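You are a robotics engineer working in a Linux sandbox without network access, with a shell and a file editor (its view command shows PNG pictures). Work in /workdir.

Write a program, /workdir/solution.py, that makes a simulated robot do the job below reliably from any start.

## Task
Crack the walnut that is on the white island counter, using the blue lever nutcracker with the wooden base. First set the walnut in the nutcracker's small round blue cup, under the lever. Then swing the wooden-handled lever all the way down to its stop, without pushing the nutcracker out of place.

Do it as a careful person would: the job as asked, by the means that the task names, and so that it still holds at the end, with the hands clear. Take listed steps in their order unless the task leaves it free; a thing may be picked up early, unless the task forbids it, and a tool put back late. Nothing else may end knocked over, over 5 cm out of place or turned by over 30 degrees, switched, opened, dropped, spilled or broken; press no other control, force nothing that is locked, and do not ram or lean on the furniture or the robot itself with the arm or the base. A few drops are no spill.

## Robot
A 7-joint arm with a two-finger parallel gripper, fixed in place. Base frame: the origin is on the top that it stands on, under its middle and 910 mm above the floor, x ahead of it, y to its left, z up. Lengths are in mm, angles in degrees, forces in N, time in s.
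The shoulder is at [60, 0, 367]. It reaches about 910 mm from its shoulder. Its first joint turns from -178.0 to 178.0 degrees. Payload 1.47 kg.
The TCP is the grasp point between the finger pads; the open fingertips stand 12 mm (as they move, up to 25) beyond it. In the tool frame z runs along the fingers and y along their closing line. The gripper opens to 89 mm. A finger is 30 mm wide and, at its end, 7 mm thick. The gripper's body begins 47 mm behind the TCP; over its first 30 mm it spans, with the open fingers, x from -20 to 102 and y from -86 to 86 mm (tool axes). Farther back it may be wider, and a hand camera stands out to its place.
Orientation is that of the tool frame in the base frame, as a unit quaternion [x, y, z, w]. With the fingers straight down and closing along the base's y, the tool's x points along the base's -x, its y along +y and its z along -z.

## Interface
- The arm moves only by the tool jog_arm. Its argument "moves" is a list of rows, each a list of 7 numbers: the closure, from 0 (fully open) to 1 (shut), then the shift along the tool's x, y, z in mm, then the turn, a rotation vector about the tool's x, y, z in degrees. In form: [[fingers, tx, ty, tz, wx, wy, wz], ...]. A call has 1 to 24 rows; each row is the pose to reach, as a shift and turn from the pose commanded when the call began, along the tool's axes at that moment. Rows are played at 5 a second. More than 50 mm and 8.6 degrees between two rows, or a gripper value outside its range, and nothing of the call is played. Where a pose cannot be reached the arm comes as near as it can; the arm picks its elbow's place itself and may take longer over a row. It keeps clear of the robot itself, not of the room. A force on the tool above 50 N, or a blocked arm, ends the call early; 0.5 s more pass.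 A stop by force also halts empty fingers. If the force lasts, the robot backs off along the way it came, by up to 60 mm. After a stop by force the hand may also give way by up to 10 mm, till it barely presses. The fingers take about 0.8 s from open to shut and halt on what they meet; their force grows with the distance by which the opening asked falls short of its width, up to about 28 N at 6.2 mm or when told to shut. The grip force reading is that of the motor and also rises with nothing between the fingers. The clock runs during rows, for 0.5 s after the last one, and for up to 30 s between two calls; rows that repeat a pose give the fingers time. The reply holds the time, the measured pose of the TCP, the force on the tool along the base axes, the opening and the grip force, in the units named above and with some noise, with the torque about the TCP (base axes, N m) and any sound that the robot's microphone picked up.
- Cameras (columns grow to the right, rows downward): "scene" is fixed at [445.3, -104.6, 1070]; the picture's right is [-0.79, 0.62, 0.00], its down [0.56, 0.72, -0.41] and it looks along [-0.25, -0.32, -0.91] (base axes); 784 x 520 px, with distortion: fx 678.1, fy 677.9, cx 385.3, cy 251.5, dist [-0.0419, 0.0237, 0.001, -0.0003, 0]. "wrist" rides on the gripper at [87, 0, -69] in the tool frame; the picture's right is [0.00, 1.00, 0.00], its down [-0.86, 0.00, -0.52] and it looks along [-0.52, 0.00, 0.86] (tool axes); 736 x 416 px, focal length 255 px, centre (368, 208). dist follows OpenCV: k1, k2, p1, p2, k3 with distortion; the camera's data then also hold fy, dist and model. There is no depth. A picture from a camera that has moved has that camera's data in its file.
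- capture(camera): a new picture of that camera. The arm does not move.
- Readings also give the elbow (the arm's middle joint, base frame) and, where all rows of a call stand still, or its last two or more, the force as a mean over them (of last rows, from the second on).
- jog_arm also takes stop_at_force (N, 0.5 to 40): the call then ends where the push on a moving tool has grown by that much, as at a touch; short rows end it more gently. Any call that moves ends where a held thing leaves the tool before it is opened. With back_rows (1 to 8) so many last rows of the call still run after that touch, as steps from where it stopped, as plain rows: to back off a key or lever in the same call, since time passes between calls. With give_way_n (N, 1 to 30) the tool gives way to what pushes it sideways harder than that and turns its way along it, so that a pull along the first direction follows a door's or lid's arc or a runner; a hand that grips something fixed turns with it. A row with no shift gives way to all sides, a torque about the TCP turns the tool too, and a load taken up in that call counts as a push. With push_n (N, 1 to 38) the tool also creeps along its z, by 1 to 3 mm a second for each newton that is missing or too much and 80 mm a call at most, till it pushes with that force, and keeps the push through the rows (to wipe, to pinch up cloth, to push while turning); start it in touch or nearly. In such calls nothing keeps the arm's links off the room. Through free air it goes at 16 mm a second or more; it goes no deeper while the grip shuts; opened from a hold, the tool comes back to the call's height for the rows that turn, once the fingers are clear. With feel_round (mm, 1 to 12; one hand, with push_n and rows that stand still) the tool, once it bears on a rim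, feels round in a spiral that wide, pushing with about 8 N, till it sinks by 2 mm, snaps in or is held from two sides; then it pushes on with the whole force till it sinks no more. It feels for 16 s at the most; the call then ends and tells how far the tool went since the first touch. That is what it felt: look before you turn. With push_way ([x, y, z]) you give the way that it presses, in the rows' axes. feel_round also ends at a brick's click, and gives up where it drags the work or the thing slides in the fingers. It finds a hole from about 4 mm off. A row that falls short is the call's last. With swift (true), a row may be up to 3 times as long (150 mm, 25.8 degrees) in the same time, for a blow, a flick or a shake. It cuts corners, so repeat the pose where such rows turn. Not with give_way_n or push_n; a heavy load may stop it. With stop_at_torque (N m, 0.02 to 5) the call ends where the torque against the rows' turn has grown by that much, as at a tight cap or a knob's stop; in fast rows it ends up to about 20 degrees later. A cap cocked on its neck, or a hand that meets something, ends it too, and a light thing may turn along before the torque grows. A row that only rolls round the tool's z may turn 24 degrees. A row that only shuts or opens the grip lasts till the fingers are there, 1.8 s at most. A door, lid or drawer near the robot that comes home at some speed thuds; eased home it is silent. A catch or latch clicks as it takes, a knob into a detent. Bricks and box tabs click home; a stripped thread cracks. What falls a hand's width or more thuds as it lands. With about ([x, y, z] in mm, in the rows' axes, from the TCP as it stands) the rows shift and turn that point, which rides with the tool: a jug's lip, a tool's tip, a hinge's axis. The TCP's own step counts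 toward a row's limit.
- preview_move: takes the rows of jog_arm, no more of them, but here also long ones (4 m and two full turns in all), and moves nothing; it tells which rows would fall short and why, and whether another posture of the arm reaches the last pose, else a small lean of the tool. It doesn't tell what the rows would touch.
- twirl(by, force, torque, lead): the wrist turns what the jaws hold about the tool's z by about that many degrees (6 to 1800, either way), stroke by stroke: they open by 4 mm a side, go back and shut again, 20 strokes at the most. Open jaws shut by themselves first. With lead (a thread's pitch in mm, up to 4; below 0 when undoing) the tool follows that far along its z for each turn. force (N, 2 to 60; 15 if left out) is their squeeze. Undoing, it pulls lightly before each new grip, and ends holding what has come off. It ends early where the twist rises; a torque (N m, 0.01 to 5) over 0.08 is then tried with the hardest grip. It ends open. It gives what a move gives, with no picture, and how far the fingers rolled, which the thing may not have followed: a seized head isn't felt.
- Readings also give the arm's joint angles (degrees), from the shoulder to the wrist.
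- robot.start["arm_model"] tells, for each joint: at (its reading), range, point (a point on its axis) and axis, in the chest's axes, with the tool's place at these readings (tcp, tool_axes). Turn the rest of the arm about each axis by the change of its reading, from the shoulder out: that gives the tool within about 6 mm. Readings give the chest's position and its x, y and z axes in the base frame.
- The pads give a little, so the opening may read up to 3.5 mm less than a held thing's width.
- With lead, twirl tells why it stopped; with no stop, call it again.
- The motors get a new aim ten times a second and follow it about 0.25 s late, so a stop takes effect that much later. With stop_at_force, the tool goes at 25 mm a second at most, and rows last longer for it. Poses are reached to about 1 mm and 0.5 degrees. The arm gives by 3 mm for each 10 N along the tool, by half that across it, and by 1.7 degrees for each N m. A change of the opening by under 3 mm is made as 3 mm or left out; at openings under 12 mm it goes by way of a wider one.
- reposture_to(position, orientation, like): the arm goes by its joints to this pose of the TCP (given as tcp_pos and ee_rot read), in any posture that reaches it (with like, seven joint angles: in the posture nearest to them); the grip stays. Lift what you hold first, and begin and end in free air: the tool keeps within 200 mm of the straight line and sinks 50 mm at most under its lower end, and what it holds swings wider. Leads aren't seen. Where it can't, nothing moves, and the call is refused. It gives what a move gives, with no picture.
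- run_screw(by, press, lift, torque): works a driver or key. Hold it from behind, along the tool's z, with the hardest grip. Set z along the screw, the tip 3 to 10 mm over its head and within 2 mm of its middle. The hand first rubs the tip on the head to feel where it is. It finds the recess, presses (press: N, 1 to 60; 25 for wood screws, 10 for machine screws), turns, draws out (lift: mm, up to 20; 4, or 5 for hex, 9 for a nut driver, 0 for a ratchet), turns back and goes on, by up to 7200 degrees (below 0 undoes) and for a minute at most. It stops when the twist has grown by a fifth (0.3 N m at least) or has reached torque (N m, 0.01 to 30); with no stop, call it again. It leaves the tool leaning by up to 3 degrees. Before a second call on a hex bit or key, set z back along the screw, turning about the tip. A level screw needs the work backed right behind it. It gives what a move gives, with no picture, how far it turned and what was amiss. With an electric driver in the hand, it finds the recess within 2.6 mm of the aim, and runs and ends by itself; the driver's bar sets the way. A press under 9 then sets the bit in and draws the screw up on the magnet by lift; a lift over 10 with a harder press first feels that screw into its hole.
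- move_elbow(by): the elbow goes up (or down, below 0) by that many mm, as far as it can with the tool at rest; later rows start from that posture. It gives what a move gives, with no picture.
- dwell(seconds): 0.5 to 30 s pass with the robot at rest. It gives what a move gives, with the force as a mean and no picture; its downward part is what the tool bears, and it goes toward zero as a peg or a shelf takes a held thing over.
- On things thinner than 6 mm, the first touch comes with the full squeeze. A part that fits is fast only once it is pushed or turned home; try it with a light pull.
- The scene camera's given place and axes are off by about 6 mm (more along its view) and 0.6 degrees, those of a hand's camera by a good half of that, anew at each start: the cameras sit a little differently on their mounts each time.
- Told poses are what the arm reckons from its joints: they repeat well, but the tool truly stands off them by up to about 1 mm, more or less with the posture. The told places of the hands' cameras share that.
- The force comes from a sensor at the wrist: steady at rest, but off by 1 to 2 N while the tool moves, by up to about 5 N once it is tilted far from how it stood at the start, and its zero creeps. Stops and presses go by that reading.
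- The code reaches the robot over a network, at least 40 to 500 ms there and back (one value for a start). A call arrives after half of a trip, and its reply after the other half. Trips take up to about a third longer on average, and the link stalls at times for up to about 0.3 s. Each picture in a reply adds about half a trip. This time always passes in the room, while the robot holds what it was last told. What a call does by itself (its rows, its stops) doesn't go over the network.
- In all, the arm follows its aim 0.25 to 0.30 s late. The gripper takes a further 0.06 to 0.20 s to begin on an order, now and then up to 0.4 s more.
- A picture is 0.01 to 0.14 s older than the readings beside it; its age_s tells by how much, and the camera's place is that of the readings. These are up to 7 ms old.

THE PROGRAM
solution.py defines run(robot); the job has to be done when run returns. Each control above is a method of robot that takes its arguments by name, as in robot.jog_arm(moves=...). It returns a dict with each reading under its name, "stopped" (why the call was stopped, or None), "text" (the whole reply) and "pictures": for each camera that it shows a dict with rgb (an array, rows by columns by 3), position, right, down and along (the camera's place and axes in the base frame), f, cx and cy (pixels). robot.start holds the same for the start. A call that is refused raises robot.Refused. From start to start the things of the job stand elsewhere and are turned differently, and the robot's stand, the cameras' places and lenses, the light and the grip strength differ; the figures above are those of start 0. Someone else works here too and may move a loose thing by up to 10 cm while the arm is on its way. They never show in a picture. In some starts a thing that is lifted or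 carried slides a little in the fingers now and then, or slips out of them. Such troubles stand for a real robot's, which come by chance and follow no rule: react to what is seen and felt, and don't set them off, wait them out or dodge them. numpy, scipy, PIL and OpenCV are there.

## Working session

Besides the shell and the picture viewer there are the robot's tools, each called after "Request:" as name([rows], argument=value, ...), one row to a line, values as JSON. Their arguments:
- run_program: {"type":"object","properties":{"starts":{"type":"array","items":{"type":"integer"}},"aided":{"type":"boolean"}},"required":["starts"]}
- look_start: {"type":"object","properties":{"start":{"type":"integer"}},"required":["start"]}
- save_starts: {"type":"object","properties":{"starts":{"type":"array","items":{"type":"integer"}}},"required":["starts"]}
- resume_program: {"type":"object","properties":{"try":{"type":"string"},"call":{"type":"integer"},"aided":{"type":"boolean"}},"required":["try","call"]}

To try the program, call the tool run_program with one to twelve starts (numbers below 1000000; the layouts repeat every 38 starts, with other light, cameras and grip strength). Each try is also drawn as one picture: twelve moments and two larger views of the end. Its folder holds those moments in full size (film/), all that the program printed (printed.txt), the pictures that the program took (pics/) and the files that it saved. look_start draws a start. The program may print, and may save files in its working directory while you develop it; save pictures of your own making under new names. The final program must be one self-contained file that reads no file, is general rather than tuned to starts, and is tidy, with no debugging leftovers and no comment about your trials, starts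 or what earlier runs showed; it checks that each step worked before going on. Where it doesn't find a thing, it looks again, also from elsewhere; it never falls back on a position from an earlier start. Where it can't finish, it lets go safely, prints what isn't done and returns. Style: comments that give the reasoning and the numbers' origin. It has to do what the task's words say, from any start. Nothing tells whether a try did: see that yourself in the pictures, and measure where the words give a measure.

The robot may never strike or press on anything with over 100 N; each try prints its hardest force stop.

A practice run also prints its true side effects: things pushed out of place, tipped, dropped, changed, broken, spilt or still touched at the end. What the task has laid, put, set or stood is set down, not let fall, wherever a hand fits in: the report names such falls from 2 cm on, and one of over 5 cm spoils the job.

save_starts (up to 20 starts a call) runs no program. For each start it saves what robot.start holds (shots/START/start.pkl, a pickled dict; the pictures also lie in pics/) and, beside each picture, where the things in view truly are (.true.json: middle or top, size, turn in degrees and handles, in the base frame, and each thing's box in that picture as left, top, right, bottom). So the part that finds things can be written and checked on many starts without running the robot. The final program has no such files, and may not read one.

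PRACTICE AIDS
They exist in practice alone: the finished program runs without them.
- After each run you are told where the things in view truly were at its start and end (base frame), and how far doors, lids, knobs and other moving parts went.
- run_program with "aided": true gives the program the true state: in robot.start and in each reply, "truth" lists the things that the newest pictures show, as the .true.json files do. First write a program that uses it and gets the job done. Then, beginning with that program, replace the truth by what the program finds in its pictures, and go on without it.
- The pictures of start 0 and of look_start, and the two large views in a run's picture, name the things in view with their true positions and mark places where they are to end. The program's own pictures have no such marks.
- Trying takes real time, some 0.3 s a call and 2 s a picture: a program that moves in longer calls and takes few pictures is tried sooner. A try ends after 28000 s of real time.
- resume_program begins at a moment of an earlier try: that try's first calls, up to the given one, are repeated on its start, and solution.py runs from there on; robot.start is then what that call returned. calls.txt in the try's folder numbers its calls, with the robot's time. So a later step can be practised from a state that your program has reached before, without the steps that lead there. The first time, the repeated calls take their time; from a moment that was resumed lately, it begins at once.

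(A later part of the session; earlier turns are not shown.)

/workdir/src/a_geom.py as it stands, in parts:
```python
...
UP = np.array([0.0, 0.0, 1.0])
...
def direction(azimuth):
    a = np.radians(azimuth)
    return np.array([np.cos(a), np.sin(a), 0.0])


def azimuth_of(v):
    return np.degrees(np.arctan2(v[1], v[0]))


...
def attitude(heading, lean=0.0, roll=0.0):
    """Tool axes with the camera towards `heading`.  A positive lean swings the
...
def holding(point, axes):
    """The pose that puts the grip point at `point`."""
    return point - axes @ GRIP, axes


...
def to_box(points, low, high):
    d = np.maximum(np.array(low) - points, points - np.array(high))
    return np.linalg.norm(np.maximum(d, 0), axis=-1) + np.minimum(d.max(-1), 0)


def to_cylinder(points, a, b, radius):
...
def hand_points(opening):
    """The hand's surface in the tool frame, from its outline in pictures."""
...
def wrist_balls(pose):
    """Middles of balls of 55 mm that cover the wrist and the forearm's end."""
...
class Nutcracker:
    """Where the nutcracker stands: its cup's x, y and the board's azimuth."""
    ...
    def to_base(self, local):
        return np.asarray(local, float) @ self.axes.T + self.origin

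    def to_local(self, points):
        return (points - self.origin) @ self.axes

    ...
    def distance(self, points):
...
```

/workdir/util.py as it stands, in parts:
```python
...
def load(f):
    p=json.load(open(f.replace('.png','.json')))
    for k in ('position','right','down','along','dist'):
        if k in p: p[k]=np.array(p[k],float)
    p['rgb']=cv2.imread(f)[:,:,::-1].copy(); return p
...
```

```bash
cd /workdir; cat > devtruth.py <<'E'
import json,pickle,numpy as np
exec(open('src/a_geom.py').read())
def truth(s):
    T={}
    for c in ('scene','wrist'):
        for x in json.load(open(f'shots/{s}/pics/000_{c}.true.json'))['things']: T[x['name']]=x
    return T
def layout(s):
    T=truth(s%38); a=T.get('nutcracker anvil')
    if a is None:
        l=T['nutcracker lever']; ax=np.array(l['axis']); yaw=round(azimuth_of(ax)/45)*45-90; o=np.array(l['pivot'])+48*direction(yaw)
        N=Nutcracker(o[0],o[1],yaw)
    else: N=Nutcracker(*a['top'][:2],a['yaw']-90)
    return N,(np.array(T['walnut']['centre']) if 'walnut' in T else None),T.get('walnut',{}).get('yaw')
CL=[(471,-170,36,90),(415,-269,36,36),(500,-290,36,36),(111,-221,52,126),(74,-156,12,110),(-100,-306,125,150),(300,-569,70,222)]
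def known_clutter(N):
    def f(P):
        q=N.to_local(P)
        return np.min([to_cylinder(q,np.array([u,v,0.]),np.array([u,v,h*1.]),r) for u,v,r,h in CL],0)
    return f
E
cat > t1.py <<'E'
exec(open('devtruth.py').read())
def stand(P):
    return np.min([to_box(P,(-136,-131,68),(136,230,101)),to_cylinder(P,0*UP,70*UP,116),
      to_cylinder(P,np.array([60,0,100.]),np.array([60,0,115.]),64),to_cylinder(P,np.array([60,0,100.]),np.array([60,0,427.]),52)],0)
for s in [10,12,16,33,20,25,4,14,32,18,11]:
    N,w,yaw=layout(s); cl=known_clutter(N)
    print('layout',s,w,N.to_local(w).round(),'glass',N.to_base([471,-170,0]).round())
    for lean in (40,45,50,55,60,70,-25,-35,-42):
        line=''
        for az in range(-130,30,10):
            axes=attitude(az+180 if lean>0 else az,lean)
            p,_=holding(w,axes); H=hand_points(50)
            P=np.vstack([H@axes.T+p-axes[:,2]*d for d in (0,25,50)])
            a,b,c=stand(P).min(),cl(P).min(),min(N.distance(P).min(),N.distance(wrist_balls((p,axes))).min()-55)
            m=min(a,b,c); line+='%4d%s'%(m,'sgn'[int(np.argmin([a,b,c]))])
        print('%4d z%4.1f'%(lean,P[:,2].min()),line)
print(' '*10,''.join('%4d '%a for a in range(-130,30,10)))
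E
python3 t1.py
```

```text
layout 10 [175.  -4.  15.] [474. -91.  15.] glass [233.  50.   0.]
  40 z 4.5  -24s -16s -16s -16s -16s -15s -12s  -7s  -2g -13g -21g -27g -27g -29g -28g -22g
  45 z 4.4  -17s -16s -16s -15s -15s -15s -10s  -4s   1g -10g -21g -27g -31g -31g -31g -28g
  50 z 4.4  -20s -17s -16s -16s -16s -16s  -8s  -1s   4g  -6g -18g -28g -34g -33g -32g -31g
  55 z 4.4  -21s -19s -18s -16s -16s -15s  -6s   2s   4g  -3g -15g -27g -35g -33g -31g -33g
  60 z 4.6  -25s -24s -21s -16s -15s -14s  -4s   4g   4g  -1g -12g -25g -35g -33g -33g -34g
  70 z 1.4  -31s -31s -23s -16s -12s  -2s   6s   5g   4g   3g  -8g -20g -34g -34g -33g -34g
 -25 z-0.7  -25s -21s -16s -15s -15s -15s -14s  -8s  -3g -16g -22g -27g -26g -30g -21g -21g
 -35 z-3.4  -22s -16s -16s -16s -15s -15s  -9s  -2s   3g  -8g -21g -28g -33g -33g -32g -29g
 -42 z-4.9  -21s -19s -18s -16s -16s -16s  -8s   2s   4g  -3g -16g -28g -34g -32g -31g -33g
layout 12 [168. -10.  15.] [474. -81.  15.] glass [233.  50.   0.]
  40 z 4.5  -24s -16s -16s -16s -16s -16s -14s  -8s  -2s  -9g -18g -25g -23g -25g -22g -21g
  45 z 4.4  -21s -16s -16s -16s -15s -15s -15s  -6s   0s  -5g -17g -26g -27g -27g -28g -25g
  50 z 4.4  -22s -18s -17s -16s -16s -16s -15s  -3s   3s  -1g -15g -26g -31g -27g -32g -29g
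  55 z 4.4  -26s -22s -19s -16s -16s -15s -11s   0s   7s   1g -12g -24g -32g -31g -33g -30g
  60 z 4.6  -28s -25s -22s -16s -16s -15s  -5s   3s  11s   3g  -9g -23g -33g -33g -32g -34g
  70 z 1.4  -34s -31s -26s -16s -16s  -6s   2s  12s  13g   8g  -4g -18g -33g -34g -33g -34g
 -25 z-0.7  -27s -21s -16s -16s -15s -15s -14s -11s  -5s -12g -18g -24g -21g -21g -19g -12g
 -35 z-3.4  -22s -17s -16s -16s -16s -15s -14s  -6s   1s  -4g -18g -25g -29g -26g -27g -24g
 -42 z-4.9  -25s -22s -18s -16s -16s -16s -15s  -2s   5s   0g -13g -25g -33g -29g -31g -30g
layout 16 [160. -21.  15.] [472. -68.  15.] glass [233.  50.   0.]
  40 z 4.5  -19s -16s -16s -16s -16s -16s -16s -12s  -7s   0g -10g -17g -17g -15g -18g -15g
  45 z 4.4  -21s -19s -16s -16s -16s -15s -15s -10s  -4s   3g  -8g -16g -20g -17g -22g -21g
  50 z 4.4  -26s -22s -18s -16s -16s -16s -15s  -8s  -1s   7g  -6g -16g -23g -22g -28g -27g
  55 z 4.4  -27s -23s -20s -16s -16s -16s -15s  -5s   2s  10g  -3g -16g -25g -26g -29g -32g
  60 z 4.6  -30s -27s -24s -16s -16s -16s  -8s  -2s   7s  13g  -1g -15g -26g -31g -30g -34g
  70 z 1.4  -34s -34s -26s -16s -16s -11s   0s   5s  14s  17s   4g -12g -26g -31g -33g -34g
 -25 z-0.7  -27s -21s -16s -16s -16s -15s -15s -14s  -8s  -1g -10g -16g -15g -12g -12g  -7g
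 -35 z-3.4  -20s -20s -16s -16s -16s -16s -15s  -9s  -2s   4g  -8g -17g -22g -16g -24g -17g
 -42 z-4.9  -27s -23s -20s -16s -16s -16s -15s  -8s   2s   9g  -5g -17g -25g -24g -29g -27g
layout 33 [165. -24.  15.] [467. -69.  15.] glass [233.  50.   0.]
  40 z 4.5  -18s -16s -16s -16s -16s -16s -15s -11s  -5s   3g  -8g -15g -20g -14g -20g -15g
  45 z 4.4  -20s -16s -16s -16s -15s -15s -15s  -9s  -2s   7g  -5g -15g -22g -19g -23g -21g
  50 z 4.4  -21s -18s -16s -16s -16s -16s -15s  -5s   0s  11g  -3g -15g -23g -23g -26g -29g
  55 z 4.4  -23s -22s -19s -16s -16s -15s -11s  -1s   4s  14g   0g -14g -23g -26g -26g -32g
  60 z 4.6  -27s -24s -21s -16s -16s -12s  -8s   2s   9s  17g   3g -12g -24g -29g -31g -31g
  70 z 1.4  -34s -31s -21s -16s -16s  -7s   0s   9s  19s  22g   8g  -7g -23g -31g -34g -33g
 -25 z-0.7  -24s -17s -16s -16s -15s -15s -15s -14s  -8s   0g  -9g -15g -18g -12g -12g -10g
 -35 z-3.4  -20s -17s -16s -16s -16s -16s -15s  -7s  -1s   8g  -5g -15g -23g -20g -24g -20g
 -42 z-4.9  -22s -22s -18s -16s -16s -16s -15s  -3s   3s  13g  -1g -14g -23g -26g -26g -27g
layout 20 [165. -42.  15.] [503. -57.  15.] glass [268.  15.   0.]
  40 z 4.5  -16s -16s -16s -16s -16s -16s -15s -11s  -5s   1g  -3g  -6g  -8g  -8g -14g -25g
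  45 z 4.4  -16s -16s -16s -16s -15s -15s -14s  -9s  -2s   1g  -7g -10g -11g -15g -14g -31g
  50 z 4.4  -18s -16s -16s -16s -16s -15s -11s  -5s   0s   1g  -7g -15g -15g -23g -19g -34g
  55 z 4.4  -21s -19s -16s -16s -15s -14s  -7s  -1s   4s   1g  -7g -19g -20g -27g -27g -34g
  60 z 4.6  -24s -21s -16s -16s -16s -11s  -3s   3s   9s   2g  -7g -19g -25g -30g -35g -34g
  70 z 1.4  -31s -23s -16s -11s -11s  -6s   0s   9s  20s   4g  -7g -19g -31g -34g -33g -33g
 -25 z-0.7  -16s -16s -16s -16s -15s -15s -15s -14s  -8s   1g  -1g  -1g  -3g  -2g -11g -31g
 -35 z-3.4  -16s -16s -16s -16s -16s -16s -14s  -7s  -1s   1g  -6g -10g -10g -13g -10g -31g
 -42 z-4.9  -22s -18s -16s -16s -16s -15s -10s  -2s   3s   1g  -7g -15g -15g -20g -20g -27g
layout 25 [159. -59.  15.] [496. -40.  15.] glass [268.  15.   0.]
  40 z 4.5  -16s -16s -16s -16s -16s -16s -16s -13s  -5s   1s   9g   2g   2g  -1g   0g -15g
  45 z 4.4  -16s -16s -16s -16s -16s -15s -12s -10s  -1s   5s   9g   0g  -2g  -8g  -8g -20g
  50 z 4.4  -18s -16s -16s -16s -15s -15s -12s  -7s   1s   9s  10g  -1g  -6g -11g -17g -20g
  55 z 4.4  -19s -16s -16s -16s -14s -14s -10s  -4s   5s  14s   9g  -1g -10g -13g -23g -22g
  60 z 4.6  -24s -17s -16s -16s -15s -10s  -8s  -2s   8s  19s   9g  -1g -15g -19g -29g -28g
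  70 z 1.4  -29s -16s -11s  -6s  -3s   0s   0s   4s  15s  22g   9g  -1g -15g -33g -33g -30g
 -25 z-0.7  -16s -16s -16s -16s -16s -15s -15s -13s  -8s   0s   8s   7g  11g   7g   4g -17g
 -35 z-3.4  -16s -16s -16s -16s -16s -16s -15s  -7s  -1s   7s   9g   0g   0g  -4g  -4g -17g
 -42 z-4.9  -19s -16s -16s -16s -14s -13s -12s  -3s   2s  13s   9g  -1g  -6g -10g -13g -17g
layout 4 [  77. -159.   15.] [441. -47.  15.] glass [ 200. -129.    0.]
  40 z 4.5    6s  17s  22s  25s  28s  28s  20g  12g   4g  -3g  -8s -13s -15s -19g -20g -20g
  45 z 4.4   10s  19s  23s  25s  29s  31s  22g  12g   4g  -5g  -6g -11s -12s -22g -26g -26g
  50 z 4.4   13s  22s  24s  26s  30s  33s  24g  13g   4g  -6g -11g -14g -17g -22g -33g -32g
  55 z 4.4   17s  23s  25s  27s  31s  34s  26g  13g   4g  -6g -14g -17g -27g -22g -33g -32g
  60 z 4.6   21s  24s  26s  28s  32s  35s  28g  15g   4g  -6g -17g -22g -32g -32g -33g -32g
  70 z 1.4   24s  26s  26n  23n  23n  29n  33g  17g   4g  -6g -20g -33g -35g -33g -33g -32g
 -25 z-0.7    3s  13s  22s  31s  36s  28g  18g  12g   4s  -3s  -9s -12s -15s -19g -34g -35g
 -35 z-3.4   10s  22s  31s  34s  39s  35g  22g  12g   4g  -5g  -5g -10s -16s -19g -34g -35g
 -42 z-4.9   16s  28s  31s  34s  39s  39g  25g  13g   4g  -6g -12g -14g -17g -19g -34g -34g
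layout 14 [  86. -158.   15.] [442. -56.  15.] glass [ 200. -129.    0.]
  40 z 4.5    5s  16s  21s  27s  30s  24g  12g   4g  -2g  -6g  -8s -13s -13s -22g -25g -25g
  45 z 4.4    9s  18s  24s  28s  31s  28g  15g   4g  -2g  -9g  -9g -15g -15g -23g -30g -30g
  50 z 4.4   12s  21s  27s  29s  32s  32g  17g   5g  -3g -13g -15g -19g -23g -23g -33g -33g
  55 z 4.4   16s  24s  27s  30s  33s  33s  20g   7g  -3g -13g -21g -21g -27g -27g -34g -34g
  60 z 4.6   20s  27s  28s  31s  34s  34s  23g   8g  -3g -13g -26g -24g -31g -33g -34g -34g
  70 z 1.4   27s  29s  27n  24n  23n  32n  28g  12g  -2g -12g -26g -32g -34g -33g -32g -31g
 -25 z-0.7    2s  12s  21s  30s  34g  21g  11g   4g  -1g  -4s  -9s -12s -14s -20g -31g -31g
 -35 z-3.4    9s  21s  31s  36s  40s  29g  15g   4g  -3g  -7g  -9g -13g -13s -20g -34g -33g
 -42 z-4.9   15s  27s  33s  36s  40s  33g  19g   6g  -3g -13g -15g -19g -20g -20g -29g -29g
layout 32 [  93. -170.   15.] [464.  85.  15.] glass [268.  15.   0.]
  40 z 4.5   17s  25s  32s  37s  41s  37s  32s  25s  20s  11s   2s  -3s  -9s -12s -15s -16s
  45 z 4.4   21s  28s  35s  39s  43s  39s  35s  28s  22s  16s   6s  -1s  -8s -12s -12s -15s
  50 z 4.4   24s  31s  36s  40s  43s  40s  36s  31s  25s  20s  11s   2s  -5s  -9s -15s -15s
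  55 z 4.4   28s  34s  37s  40s  43s  40s  37s  34s  28s  22s  17s   7s   0s  -6s -10s -14s
  60 z 4.6   31s  35s  38s  40s  43s  40s  38s  35s  31s  25s  20s  12s   5s  -3s  -4s -10s
  70 z 1.4   34s  36s  37s  39s  42s  39s  37s  36s  34s  30s  25s  22s  14s   7s   4s   0s
 -25 z-0.7   14s  24s  33s  41s  44s  41s  34s  25s  16s   7s   0s  -5s  -9s -13s -15s -15s
 -35 z-3.4   21s  33s  42s  48s  54s  48s  42s  35s  26s  16s   6s  -1s  -6s -12s -16s -16s
 -42 z-4.9   26s  39s  46s  50s  54s  52s  46s  39s  33s  23s  13s   3s  -3s  -6s -12s -13s
layout 18 [ 187. -110.   15.] [390. -25.  15.] glass [232.  50.   0.]
  40 z 4.5  -16s -16s  -9s  -4s  -1s   6s  15s  21s  27s  33s  39s  43s  47s  49s  41g  33g
  45 z 4.4  -15s -12s  -7s  -4s   2s  12s  19s  24s  30s  37s  40s  44s  48s  51g  41g  28g
  50 z 4.4  -15s -11s  -7s  -1s   8s  17s  21s  27s  33s  38s  41s  45s  48s  51g  40g  26g
  55 z 4.4  -14s  -9s  -6s   4s  13s  19s  24s  30s  37s  39s  42s  45s  48s  50s  40g  26g
  60 z 4.6  -10s  -4s  -1s   8s  18s  21s  26s  30n  18n  27n  31n  40g  43g  40g  40g  26g
  70 z 1.4   -1s   3s   8s  18s  22s  21n   5n   3n  -7n   1n   3n  20n  28g  26g  41g  26g
 -25 z-0.7  -15s -15s -14s  -5s  -1s   2s  10s  20s  29s  38s  44s  49s  51s  51g  43g  41g
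 -35 z-3.4  -15s -12s  -7s  -4s   2s  11s  21s  25n  23n  23n  25n  40n  59g  51g  41g  31g
 -42 z-4.9  -15s -11s  -4s   0s   9s  18s  17n  12n  11n  11n  12n  35n  61g  51g  40g  26g
layout 11 [228. -69.  15.] [390. -82.  15.] glass [233.  50.   0.]
  40 z 4.5   -5s  -1s   2s   8s  18s  25s  34s  45s  46g  45g  44g  43g  30g  17g   8g   1g
  45 z 4.4  -10s  -6s  -2s   7s  18s  26s  36s  48s  47g  45g  45g  43g  34g  20g   9g   1g
  50 z 4.4  -13s -10s  -4s   7s  18s  27s  38s  51g  48g  46g  45g  43g  38g  23g  10g   1g
  55 z 4.4  -15s -14s  -3s   6s  19s  28s  40s  45n  46n  44g  27g  29g  26g  26g  12g   1g
  60 z 4.6  -15s -14s  -1s   6s  20s  29s  35n  29n  32n  36g  12g  14g  11g  27g  14g   1g
  70 z 1.4  -14s  -1s   5s  11s  25s  12n   5n   3n   3n  21n   0g   0g  -2g  18g  18g   3g
 -25 z-0.7    2s   2s   5s  11s  18s  25s  33s  43s  48n  52g  50g  40g  27g  15g   7g   1g
 -35 z-3.4   -7s  -3s   1s   7s  18s  26s  32n  26n  26n  36n  50g  47g  34g  21g   9g   1g
 -42 z-4.9  -14s  -9s  -3s   7s  18s  28s  17n  13n  12n  30n  50g  47g  40g  25g  11g   1g
           -130 -120 -110 -100  -90  -80  -70  -60  -50  -40  -30  -20  -10    0   10   20 
```

```bash
cd /workdir; sed -n '/def run/,$p' runs/007_start0/solution.py; echo ------; sed -n '/def run/,$p' runs/008_start0/solution.py; cut -c1-220 runs/008_start0/printed.txt | tail -50
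```

```text
def run(robot):
    a=Arm(robot)
    T={t['name']:t for t in robot.start['truth']}
    w=np.array(T['walnut']['centre'])
    cup=np.array(T['nutcracker anvil']['top']); piv=np.array(T['nutcracker lever']['pivot'])
    u=unit((cup-piv)*[1,1,0]); v=np.cross(UP,u); C=np.column_stack([u,v,UP]); o=cup*[1,1,0]
    def tr(r): print([(t['name'],t.get('centre'),t.get('tilt'),t.get('now')) for t in r['truth'] if t['name'] in('walnut','nutcracker lever','nutcracker')])
    def cap(c='wrist'): tr(robot.capture(camera=c))
    az=np.degrees(np.arctan2(w[1],w[0]-60))
    R=lean(az,10); g=np.array([-5,0,15.])
    a.go(w-R@g+UP*200+unit((w-[60,0,0])*[1,1,0])*60,R); cap()
    a.go(w-R@g-R[:,2]*50,grip=G(58)); cap()
    a.go(w-R@g,step=15); cap()
    a.path([(a.p,a.R)]*5,grip=G(20)); print(a.last['text']); cap()
    a.go(a.p+UP*45,step=20); cap()
    Rp=C@lean(15,65,-1)@Rot.from_euler('z',15,degrees=True).as_matrix(); h=C@-lean(15,90)[:,2]
    a.go(o+h*230+UP*60-R@g,R)
    a.go(o+h*130+UP*62-Rp@g,Rp); cap(); cap('scene')
    a.go(o+h*60+UP*62-Rp@g,Rp,step=20); cap()
    a.go(o+UP*62-Rp@g,Rp,step=10,stop_at_force=5); cap(); cap('scene')
    a.go(o+UP*44-Rp@g,Rp,step=2,stop_at_force=3); cap()
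    a.go(a.p+UP*2)
    a.path([(a.p,a.R)]*4,grip=G(44)); cap()
    a.go(a.p+UP*8,step=4); cap()
    a.go(a.p+h*80+UP*10,step=15); cap()
    a.go(a.p+h*60+v*80+UP*30); cap();cap('scene')
    def lev(deg,r=235,off=12):
        t=np.radians(deg); e=u*np.cos(t)+UP*np.sin(t); n=-u*np.sin(t)+UP*np.cos(t)
        k=np.radians(max(deg,0)*0.6); z=u*np.sin(k)-UP*np.cos(k)
        return piv+e*r+n*off-z*25,frame(z,v)
    a.go(o+u*220+v*100+UP*200,frame(-UP,v),grip=1)
    a.go(o+u*220+v*100+UP*380)
    a.go(*lev(50,off=50)); cap()
    a.go(*lev(50,off=20),step=10); cap()
    for d in list(range(48,10,-6))+list(np.arange(10,-9,-1.0)):
        ok=a.go(*lev(d),step=6); print(d,a.last['text'].split('chest axes')[1][60:],a.last['torque']); tr(a.last)
        if d in (6,0,-3,-5,-8): cap()
        if not ok or a.last['ft_force'][2]>45: break
    cap('scene')
    a.go(a.p+UP*15,step=5); cap()
    a.go(a.p+UP*100,grip=0); cap()
    a.go(o+u*20+v*110+UP*130,frame(-UP,v)); cap(); robot.dwell(seconds=3); cap('scene')
------
def run(robot):
    a=Arm(robot); a.grip=1
    cup=np.array([446,-403,32.]); piv=np.array([480,-437,82.])
    u=unit((cup-piv)*[1,1,0]); v=np.cross(UP,u); C=np.column_stack([u,v,UP]); o=cup*[1,1,0]
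    def st(r):
        T={t['name']:t for t in r['truth']}
        return T.get('walnut',{}).get('centre'),T['nutcracker lever']['now'],r['ft_force'],[k for k in r if k not in robot.start]
    def lev(deg,r=235,off=12):
        t=np.radians(deg); e=u*np.cos(t)+UP*np.sin(t); n=-u*np.sin(t)+UP*np.cos(t)
        k=np.radians(max(deg,0)*0.6); z=u*np.sin(k)-UP*np.cos(k)
        return piv+e*r+n*off-z*25,frame(z,v)
    a.go(*lev(50,off=20),step=10)
    for d in (4,2,0,-2,-3.5,-5):
        a.path([lev(x) for x in np.linspace(48,d,20)]+[lev(d)]*3); print('## down',d,st(a.last))
        print('## wait',st(robot.dwell(seconds=3)))
        for x0,x1 in ((d,15),(15,25),(25,35),(35,42),(42,47),(47,53)):
            a.path([lev(x) for x in np.linspace(x0,x1,5)]); print('## up',x1,st(a.last))
        w=st(a.last)[0]
        if w is None or abs(w[0])>1000: break
    robot.capture(camera='scene')
    a.path([lev(x) for x in np.linspace(48,0,20)])
    for d in np.arange(-1,-9,-1.):
        a.path([lev(d)]*3); print('## second',d,st(a.last),a.last['tcp_pos'])
    a.path([lev(x) for x in np.linspace(-8,54,20)])
    a.go(a.p+v*120); a.go(o+u*20+v*110+UP*130,frame(-UP,v),grip=0); robot.capture(camera='wrist')
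at [ 313.7 -271.9  125.5] err [-0.1 -1.1  6.5] [-0.17 -0.19  0.03] [-32.8, 6.4, -13.6, 149.6, 3.7, 24.0, 85.2] [-1.6, 2.3, 14.6] 0.0 101.7 []
## down 0 ([449.0, -396.0, 48.0], 48.5, [-1.6, 2.3, 14.6], ['mean force', "joints allow a turn about the tool's z of"])
## wait ([449.0, -396.0, 48.0], 48.5, [-1.6, 2.2, 14.3], ['mean force'])
at [ 324.  -281.4  180.5] err [-0.5  0.1  1.4] [-0.04  0.24 -0.14] [-32.2, 4.6, -14.5, 136.9, 0.9, 47.8, 87.8] [1.1, 0.0, 1.1] 0.0 107.6 []
## up 15 ([448.0, -396.0, 48.0], 34.8, [1.1, 0.0, 1.1], ["joints allow a turn about the tool's z of"])
at [ 336.7 -294.7  217.5] err [-0.9 -0.1  1.2] [-0.05  0.24 -0.02] [-32.3, 7.8, -14.6, 125.1, 1.4, 62.5, 87.2] [0.1, 0.0, 1.2] 0.0 109.5 []
## up 25 ([448.0, -396.0, 48.0], 25.0, [0.1, 0.0, 1.2], ["joints allow a turn about the tool's z of"])
at [ 353.9 -312.1  251. ] err [-1.2 -0.   1. ] [ 0.09  0.22 -0.15] [-32.8, 14.3, -14.7, 110.7, 2.6, 76.7, 86.3] [0.5, -0.6, 0.9] 0.0 111.5 []
## up 35 ([448.0, -396.0, 48.0], 15.2, [0.5, -0.6, 0.9], ["joints allow a turn about the tool's z of"])
at [ 369.6 -326.7  271.8] err [-0.1  0.   1. ] [-0.23  0.08  0.09] [-33.6, 20.3, -14.6, 99.2, 3.4, 86.3, 85.6] [1.1, -1.1, -0.3] 0.0 113.4 []
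## up 42 ([448.0, -396.0, 48.0], 8.2, [1.1, -1.1, -0.3], ["joints allow a turn about the tool's z of"])
at [ 380.5 -338.8  285.3] err [-0.7 -0.6  1.2] [-0.13  0.29  0.06] [-34.5, 25.9, -14.6, 89.1, 4.0, 94.0, 85.0] [0.5, -1.1, 0.8] 0.0 115.4 []
## up 47 ([448.0, -396.0, 48.0], 3.2, [0.5, -1.1, 0.8], ["joints allow a turn about the tool's z of"])
at [ 395.7 -353.7  298.7] err [-0.4 -0.6  0.6] [-0.19  0.18  0.09] [-36.1, 33.7, -14.3, 75.5, 5.0, 103.4, 84.5] [0.9, -0.3, -0.6] 0.0 117.3 []
## up 53 ([448.0, -396.0, 48.0], -0.0, [0.9, -0.3, -0.6], ["joints allow a turn about the tool's z of"])
at [ 313.9 -271.7  123.3] err [ 0.3 -1.1 12.5] [-0.41  0.08  0.03] [-30.6, 6.9, -15.6, 149.5, 4.0, 23.7, 85.3] [-5.9, 6.9, 30.0] 0.0 122.9 []
## down -2 ([448.0, -396.0, 47.0], 49.0, [-5.9, 6.9, 30.0], ['mean force', "joints allow a turn about the tool's z of"])
## wait ([449.0, -396.0, 47.0], 49.1, [-5.6, 6.6, 29.0], ['mean force'])
at [ 323.7 -281.   179.9] err [-0.8  0.5  0.8] [0.07 0.01 0.2 ] [-30.2, 4.6, -16.5, 137.1, 1.3, 47.5, 87.1] [0.8, 0.2, 1.2] 0.0 128.7 []
## up 15 ([448.0, -396.0, 48.0], 35.0, [0.8, 0.2, 1.2], ["joints allow a turn about the tool's z of"])
at [ 336.6 -294.8  217.4] err [-1.  -0.2  1.1] [-0.15  0.18  0.09] [-30.3, 7.9, -16.6, 125.1, 1.7, 62.4, 86.8] [0.6, 0.7, 1.2] 0.0 130.6 []
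## up 25 ([448.0, -396.0, 48.0], 25.0, [0.6, 0.7, 1.2], ["joints allow a turn about the tool's z of"])
at [ 354.1 -311.9  251. ] err [-1.   0.2  1. ] [ 0.11 -0.06  0.07] [-31.1, 14.3, -16.7, 110.8, 3.1, 76.7, 85.6] [1.0, 0.3, 0.7] 0.0 132.6 []
## up 35 ([448.0, -396.0, 48.0], 15.2, [1.0, 0.3, 0.7], ["joints allow a turn about the tool's z of"])
at [ 369.7 -327.4  272.4] err [-0.  -0.7  1.6] [0.16 0.09 0.18] [-34.7, 20.6, -13.4, 98.5, 3.2, 86.8, 85.5] [1.4, -0.2, 0.4] 0.0 134.6 []
## up 42 ([448.0, -396.0, 48.0], 7.9, [1.4, -0.2, 0.4], ["joints allow a turn about the tool's z of"])
at [ 381.3 -338.5  284.8] err [ 0.1 -0.3  0.7] [-0.13  0.29  0.06] [-35.3, 25.9, -13.4, 89.1, 3.7, 94.0, 85.4] [0.7, -0.8, 0.2] 0.0 136.5 []
## up 47 ([448.0, -396.0, 48.0], 3.2, [0.7, -0.8, 0.2], ["joints allow a turn about the tool's z of"])
at [ 395.8 -353.6  299.6] err [-0.3 -0.5  1.5] [0.07 0.13 0.14] [-36.9, 33.7, -13.2, 75.2, 4.6, 103.7, 84.7] [0.6, -0.1, -0.6] 0.0 139.2 []
## up 53 ([66613.0, -38006.0, -100907.0], -0.0, [0.6, -0.1, -0.6], ["joints allow a turn about the tool's z of"])
at [ 312.8 -271.6  121.6] err [-1.  -0.8  2.6] [0.32 0.13 0.13] [-32.2, 7.2, -14.1, 149.3, 4.6, 24.0, 84.4] [0.0, 0.2, 1.8] 0.0 144.8 []
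at [ 312.7 -271.1  117.7] err [-1.  -0.4  2.8] [0.32 0.13 0.18] [-32.3, 8.0, -13.9, 149.3, 5.1, 23.3, 84.1] [-0.1, 0.0, 2.1] 0.0 146.3 []
## second -1.0 ([66613.0, -38006.0, -100907.0], 50.5, [-0.1, 0.0, 2.1], ['mean force', "joints allow a turn about the tool's z of"]) [312.7, -271.1, 117.7]
at [ 312.8 -271.3  113.1] err [-0.8 -0.7  2.3] [0.32 0.13 0.18] [-32.4, 8.9, -13.7, 149.3, 5.7, 22.5, 83.6] [0.0, 0.5, 1.9] 0.0 147.8 []
## second -2.0 ([66613.0, -38006.0, -100907.0], 51.5, [0.0, 0.5, 1.9], ['mean force', "joints allow a turn about the tool's z of"]) [312.8, -271.3, 113.1]
at [ 312.7 -271.2  109.4] err [-0.9 -0.6  2.7] [0.32 0.13 0.18] [-32.5, 9.7, -13.5, 149.3, 6.3, 21.7, 83.2] [-0.1, -0.1, 1.6] 0.0 149.4 []
## second -3.0 ([66613.0, -38006.0, -100907.0], 52.5, [-0.1, -0.1, 1.6], ['mean force', "joints allow a turn about the tool's z of", 'heard']) [312.7, -271.2, 109.4]
at [ 312.8 -271.2  105.3] err [-0.8 -0.6  2.7] [0.32 0.13 0.18] [-32.6, 10.5, -13.2, 149.2, 6.9, 21.0, 82.7] [-0.1, 0.2, 1.7] 0.0 150.9 []
## second -4.0 ([66613.0, -38006.0, -100907.0], 53.5, [-0.1, 0.2, 1.7], ['mean force', "joints allow a turn about the tool's z of"]) [312.8, -271.2, 105.3]
at [ 312.7 -271.2  101. ] err [-1.  -0.5  2.5] [0.32 0.13 0.18] [-32.8, 11.4, -12.9, 149.2, 7.6, 20.2, 82.2] [-0.1, 0.3, 1.7] 0.0 152.5 []
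## second -5.0 ([66613.0, -38006.0, -100907.0], 54.5, [-0.1, 0.3, 1.7], ['mean force', "joints allow a turn about the tool's z of"]) [312.7, -271.2, 101.0]
at [ 313.  -271.3   99. ] err [-0.9 -0.4  4.6] [0.32 0.13 0.03] [-32.9, 11.8, -12.7, 149.1, 8.0, 19.8, 81.9] [-1.4, 2.2, 7.7] 0.0 154.1 []
## second -6.0 ([66613.0, -38006.0, -100907.0], 55.0, [-1.4, 2.2, 7.7], ['mean force', "joints allow a turn about the tool's z of"]) [313.0, -271.3, 99.0]
at [ 313.  -271.4   98.9] err [-1.  -0.4  8.6] [0.36 0.03 0.03] [-33.0, 11.9, -12.7, 149.0, 8.2, 19.9, 81.8] [-4.8, 5.9, 19.7] 0.0 155.6 []
## second -7.0 ([66613.0, -38006.0, -100907.0], 55.0, [-4.8, 5.9, 19.7], ['mean force', "joints allow a turn about the tool's z of"]) [313.0, -271.4, 98.9]
at [ 313.1 -271.5   98.8] err [-1.2 -0.2 12.6] [0.53 0.22 0.03] [-32.9, 12.0, -12.8, 148.8, 8.2, 20.2, 81.8] [-8.3, 9.0, 29.1] 0.0 157.1 []
## second -8.0 ([66613.0, -38006.0, -100907.0], 55.0, [-8.3, 9.0, 29.1], ['mean force', "joints allow a turn about the tool's z of"]) [313.1, -271.5, 98.8]
at [ 398.2 -355.9  301.1] err [-0.5 -0.2  0.8] [0.22 0.22 0.11] [-35.7, 35.6, -15.5, 72.5, 5.8, 105.7, 83.8] [-0.1, -0.4, -1.5] 0.0 162.0 []
at [ 313.2 -440.7  301. ] err [-0.6 -0.2  0.7] [0.22 0.22 0.11] [-44.8, 39.5, -19.1, 67.2, 2.3, 106.4, 71.8] [0.8, -0.4, -0.4] 0.0 164.5 []
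at [ 353.3 -467.2  130.9] err [-0.8 -0.6  0.9] [0.32 0.13 0.13] [-44.9, 32.2, -14.1, 108.4, 11.4, 41.1, 69.4] [-0.1, 0.0, 0.2] 88.4 166.7 []
```

```bash
cd /workdir; cut -c1-200 runs/007_start0/printed.txt | tail -75; python3 -c "
import cv2,numpy as np
d='runs/007_start0/pics/'
ims=[cv2.imread(d+f+'_wrist.png') for f in ['019','022','025','029','031','033']]
cv2.imwrite('pics/m.png',np.vstack([np.hstack(ims[0:2]),np.hstack(ims[2:4]),np.hstack(ims[4:6])]))"
```

```text
at [ 358.2 -313.5  254.2] err [1.1 0.6 1.1] [ 0.17  0.13 -0.12] [-34.3, 15.2, -13.1, 108.8, 2.5, 78.2, 86.6] [1.1, -1.0, -0.1] 0.0 60.3 []
36  [0.0, 0.12, 0.04]
[('walnut', [449.0, -395.0, 48.0], 79, None), ('nutcracker lever', [388.0, -345.0, 175.0], None, 14.0), ('nutcracker', [398.0, -355.0, 51.0], 0, None)]
at [ 346.6 -302.9  234.5] err [ 0.8 -0.1  0.8] [-0.06  0.26 -0.09] [-33.6, 10.8, -13.3, 118.0, 1.8, 69.6, 87.2] [1.4, -1.2, 0.2] 0.0 62.2 []
30  [0.07, 0.08, 0.01]
[('walnut', [449.0, -395.0, 48.0], 79, None), ('nutcracker lever', [381.0, -339.0, 161.0], None, 20.0), ('nutcracker', [398.0, -355.0, 51.0], 0, None)]
at [ 336.9 -292.7  213.4] err [0.9 0.3 0.6] [ 0.03  0.27 -0.07] [-33.2, 7.6, -13.4, 126.1, 1.3, 61.1, 87.5] [0.2, -1.2, 1.1] 0.0 64.2 []
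24  [0.01, 0.02, 0.01]
[('walnut', [449.0, -395.0, 48.0], 79, None), ('nutcracker lever', [376.0, -333.0, 146.0], None, 26.0), ('nutcracker', [398.0, -355.0, 51.0], 0, None)]
at [ 328.7 -284.9  191.1] err [ 0.8 -0.   0.5] [ 0.12  0.31 -0.1 ] [-33.1, 5.5, -13.5, 133.3, 1.1, 52.4, 87.6] [0.4, -0.2, 1.0] 0.0 66.1 []
18  [0.02, 0.06, 0.01]
[('walnut', [449.0, -395.0, 48.0], 79, None), ('nutcracker lever', [372.0, -329.0, 130.0], None, 32.0), ('nutcracker', [398.0, -355.0, 51.0], 0, None)]
at [ 321.7 -278.1  168.1] err [0.3 0.3 0.7] [ 0.17  0.2  -0.09] [-33.0, 4.6, -13.6, 139.7, 1.3, 43.2, 87.4] [0.5, 0.2, 1.7] 0.0 68.0 []
12  [0.04, 0.08, 0.01]
[('walnut', [449.0, -395.0, 48.0], 79, None), ('nutcracker lever', [369.0, -326.0, 114.0], None, 38.0), ('nutcracker', [398.0, -355.0, 51.0], 0, None)]
at [ 319.6 -276.4  160.1] err [-0.1  0.3  0.6] [-0.08  0.09 -0.13] [-32.9, 4.5, -13.7, 141.8, 1.3, 39.8, 87.5] [1.1, -0.8, 1.0] 0.0 69.5 []
10.0  [0.04, 0.01, 0.0]
[('walnut', [449.0, -395.0, 48.0], 79, None), ('nutcracker lever', [368.0, -325.0, 109.0], None, 40.0), ('nutcracker', [398.0, -355.0, 51.0], 0, None)]
at [ 319.  -276.   156.6] err [ 0.1 -0.1  1.1] [ 0.05  0.02 -0.14] [-32.9, 4.6, -13.7, 142.6, 1.5, 38.4, 87.3] [1.3, -0.7, 1.5] 0.0 70.6 []
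9.0  [0.01, 0.04, 0.0]
[('walnut', [449.0, -395.0, 48.0], 79, None), ('nutcracker lever', [368.0, -325.0, 106.0], None, 40.9), ('nutcracker', [398.0, -355.0, 51.0], 0, None)]
at [ 318.2 -274.5  152.8] err [0.1 0.6 1.3] [ 0.09  0.17 -0.14] [-32.9, 4.7, -13.6, 143.5, 1.7, 37.0, 87.2] [-0.3, 0.3, 1.8] 0.0 71.7 []
8.0  [0.04, 0.08, 0.01]
[('walnut', [449.0, -395.0, 48.0], 79, None), ('nutcracker lever', [367.0, -325.0, 104.0], None, 41.8), ('nutcracker', [398.0, -355.0, 51.0], 0, None)]
at [ 318.  -274.1  148.9] err [0.6 0.3 1.4] [-0.24  0.02 -0.07] [-32.8, 4.8, -13.7, 144.5, 1.5, 35.0, 87.4] [1.1, -0.6, 1.5] 0.0 72.9 []
7.0  [0.02, 0.02, 0.0]
[('walnut', [449.0, -395.0, 48.0], 79, None), ('nutcracker lever', [367.0, -325.0, 101.0], None, 42.8), ('nutcracker', [398.0, -355.0, 51.0], 0, None)]
at [ 316.8 -273.1  144.4] err [0.1 0.6 1. ] [-0.05  0.1  -0.07] [-32.8, 5.1, -13.6, 145.3, 1.9, 33.4, 87.1] [0.4, -0.2, 1.2] 0.0 74.0 []
6.0  [-0.02, -0.06, 0.0]
[('walnut', [449.0, -395.0, 48.0], 79, None), ('nutcracker lever', [367.0, -324.0, 98.0], None, 43.9), ('nutcracker', [398.0, -355.0, 51.0], 0, None)]
[('walnut', [449.0, -395.0, 48.0], 79, None), ('nutcracker lever', [367.0, -324.0, 98.0], None, 43.9), ('nutcracker', [398.0, -355.0, 51.0], 0, None)]
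at [ 316.6 -273.1  140.6] err [0.5 0.  1.2] [-0.02 -0.01 -0.08] [-32.9, 5.4, -13.6, 146.0, 2.2, 31.8, 86.8] [1.6, -0.7, 1.8] 0.0 75.8 []
5.0  [0.02, 0.09, 0.01]
[('walnut', [449.0, -395.0, 48.0], 79, None), ('nutcracker lever', [367.0, -324.0, 95.0], None, 44.8), ('nutcracker', [398.0, -355.0, 51.0], 0, None)]
at [ 315.9 -272.7  136.8] err [ 0.3 -0.1  1.5] [ 0.17  0.07 -0.08] [-32.9, 5.8, -13.5, 146.6, 2.7, 30.4, 86.4] [1.4, -0.8, 1.7] 0.0 77.0 []
4.0  [0.04, 0.07, 0.0]
[('walnut', [449.0, -395.0, 48.0], 79, None), ('nutcracker lever', [367.0, -324.0, 93.0], None, 45.8), ('nutcracker', [398.0, -355.0, 51.0], 0, None)]
at [ 315.4 -272.   132.5] err [0.3 0.1 1.2] [-0.1   0.08 -0.18] [-32.8, 6.0, -13.5, 147.5, 2.6, 28.4, 86.6] [0.8, 0.0, 2.6] 0.0 78.1 []
3.0  [-0.02, 0.04, 0.0]
[('walnut', [449.0, -396.0, 48.0], 78, None), ('nutcracker lever', [367.0, -324.0, 90.0], None, 46.8), ('nutcracker', [398.0, -355.0, 51.0], 0, None)]
at [ 315.  -271.6  129.6] err [ 0.4 -0.   2.4] [-0.12  0.08 -0.08] [-32.9, 6.2, -13.5, 148.2, 3.0, 26.9, 86.2] [0.8, -0.2, 4.4] 0.0 79.2 []
2.0  [0.04, 0.02, 0.01]
[('walnut', [449.0, -396.0, 48.0], 78, None), ('nutcracker lever', [366.0, -324.0, 88.0], None, 47.5), ('nutcracker', [398.0, -355.0, 51.0], 0, None)]
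at [ 314.4 -271.4  127.2] err [ 0.2 -0.2  4.1] [ 0.02  0.01 -0.08] [-32.9, 6.4, -13.4, 148.8, 3.4, 25.6, 85.7] [-0.2, 0.8, 9.5] 0.0 80.4 []
1.0 , 1.0]] [0.09, 0.06, 0.0]
[('walnut', [449.0, -396.0, 48.0], 77, None), ('nutcracker lever', [366.0, -324.0, 86.0], None, 48.1), ('nutcracker', [398.0, -355.0, 51.0], 0, None)]
at [ 314.3 -271.1  125.6] err [ 0.5 -0.3  6.6] [-0.24  0.27 -0.08] [-32.6, 6.4, -13.5, 149.4, 2.8, 24.4, 86.5] [-2.2, 2.9, 14.3] 0.0 81.5 []
0.0 , 1.0]] [0.08, 0.09, 0.0]
[('walnut', [449.0, -396.0, 48.0], 77, None), ('nutcracker lever', [366.0, -324.0, 85.0], None, 48.4), ('nutcracker', [398.0, -355.0, 51.0], 0, None)]
[('walnut', [449.0, -396.0, 48.0], 77, None), ('nutcracker lever', [366.0, -324.0, 85.0], None, 48.5), ('nutcracker', [398.0, -355.0, 51.0], 0, None)]
at [ 314.3 -271.   124.3] err [ 0.6 -0.3  9.4] [-0.24  0.27 -0.08] [-32.6, 6.8, -13.5, 149.4, 2.9, 24.1, 86.3] [-4.9, 5.4, 23.8] 0.0 83.2 []
-1.0 , 1.0]] [0.15, 0.13, 0.0]
[('walnut', [449.0, -396.0, 47.0], 77, None), ('nutcracker lever', [366.0, -324.0, 84.0], None, 48.8), ('nutcracker', [398.0, -355.0, 51.0], 0, None)]
at [ 314.4 -270.9  123. ] err [ 0.8 -0.3 12.2] [-0.28  0.38  0.03] [-32.6, 7.0, -13.5, 149.4, 3.1, 24.0, 86.2] [-6.6, 7.8, 31.3] 0.0 84.4 []
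-2.0 , 1.0]] [0.2, 0.23, -0.02]
[('walnut', [449.0, -396.0, 47.0], 77, None), ('nutcracker lever', [366.0, -324.0, 84.0], None, 49.1), ('nutcracker', [398.0, -355.0, 51.0], 0, None)]
at [ 314.1 -270.9  121.5] err [ 0.5 -0.3 14.8] [-0.28  0.38  0.03] [-32.6, 7.3, -13.5, 149.4, 3.3, 23.7, 86.0] [-8.4, 10.0, 37.7] 0.0 85.5 []
-3.0 , 1.0]] [0.19, 0.27, -0.01]
[('walnut', [449.0, -396.0, 47.0], 76, None), ('nutcracker lever', [366.0, -324.0, 83.0], None, 49.4), ('nutcracker', [398.0, -355.0, 51.0], 0, None)]
[('walnut', [449.0, -396.0, 47.0], 75, None), ('nutcracker lever', [366.0, -324.0, 82.0], None, 49.5), ('nutcracker', [398.0, -355.0, 51.0], 0, None)]
at [ 314.2 -270.8  118.1] err [ 0.6 -0.2 15.5] [-0.28  0.38  0.03] [-32.6, 8.0, -13.4, 149.4, 3.8, 23.0, 85.7] [-9.2, 10.3, 39.6] 0.0 87.3 []
-4.0 , 1.0]] [0.26, 0.29, 0.0]
[('walnut', [450.0, -397.0, 47.0], 73, None), ('nutcracker lever', [366.0, -324.0, 80.0], None, 50.3), ('nutcracker', [398.0, -355.0, 51.0], 0, None)]
at [ 314.1 -270.9  115.6] err [ 0.4 -0.2 17.1] [-0.03  0.36  0.03] [-32.6, 8.5, -13.3, 149.2, 4.1, 22.8, 85.4] [-11.8, 12.8, 46.2] 0.0 88.5 []
-5.0 , 1.0]] [0.31, 0.37, 0.03]
[('walnut', [450.0, -398.0, 46.0], 73, None), ('nutcracker lever', [366.0, -324.0, 79.0], None, 50.8), ('nutcracker', [398.0, -355.0, 51.0], 0, None)]
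[('walnut', [450.0, -398.0, 46.0], 74, None), ('nutcracker lever', [366.0, -324.0, 78.0], None, 50.9), ('nutcracker', [398.0, -355.0, 51.0], 0, None)]
[('walnut', [450.0, -398.0, 46.0], 74, None), ('nutcracker lever', [366.0, -324.0, 78.0], None, 51.1), ('nutcracker', [398.0, -355.0, 51.0], 0, None)]
at [ 314.8 -271.6  130.1] err [ 1.1 -0.9 16.6] [-0.13  0.32 -0.08] [-32.1, 5.7, -14.1, 149.2, 2.4, 25.4, 86.7] [1.3, -1.1, 3.0] 0.0 91.8 []
[('walnut', [449.0, -397.0, 48.0], 75, None), ('nutcracker lever', [367.0, -324.0, 88.0], None, 47.4), ('nutcracker', [398.0, -355.0, 51.0], 0, None)]
at [ 314.9 -270.7  229.1] err [ 1.2  0.  15.6] [-0.22  0.53  0.03] [-32.0, -10.4, -14.5, 145.3, -4.4, 45.1, 91.9] [0.3, 0.0, 1.5] 88.8 94.7 []
[('walnut', [448.0, -398.0, 48.0], 79, None), ('nutcracker lever', [384.0, -341.0, 167.0], None, 17.6), ('nutcracker', [398.0, -355.0, 51.0], 0, None)]
at [ 354.4 -467.4  145.4] err [ 0.3 -0.8 15.4] [-0.01  0.62  0.03] [-42.1, 31.0, -16.9, 108.0, 11.9, 43.0, 69.5] [0.2, -0.1, 0.1] 88.8 97.5 []
[('walnut', [66613.0, -38006.0, -100907.0], 79, None), ('nutcracker lever', [406.0, -364.0, 204.0], None, -0.0), ('nutcracker', [398.0, -355.0, 51.0], 0, None)]
[('nutcracker lever', [406.0, -364.0, 204.0], None, -0.0), ('nutcracker', [398.0, -355.0, 51.0], 0, None)]
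```

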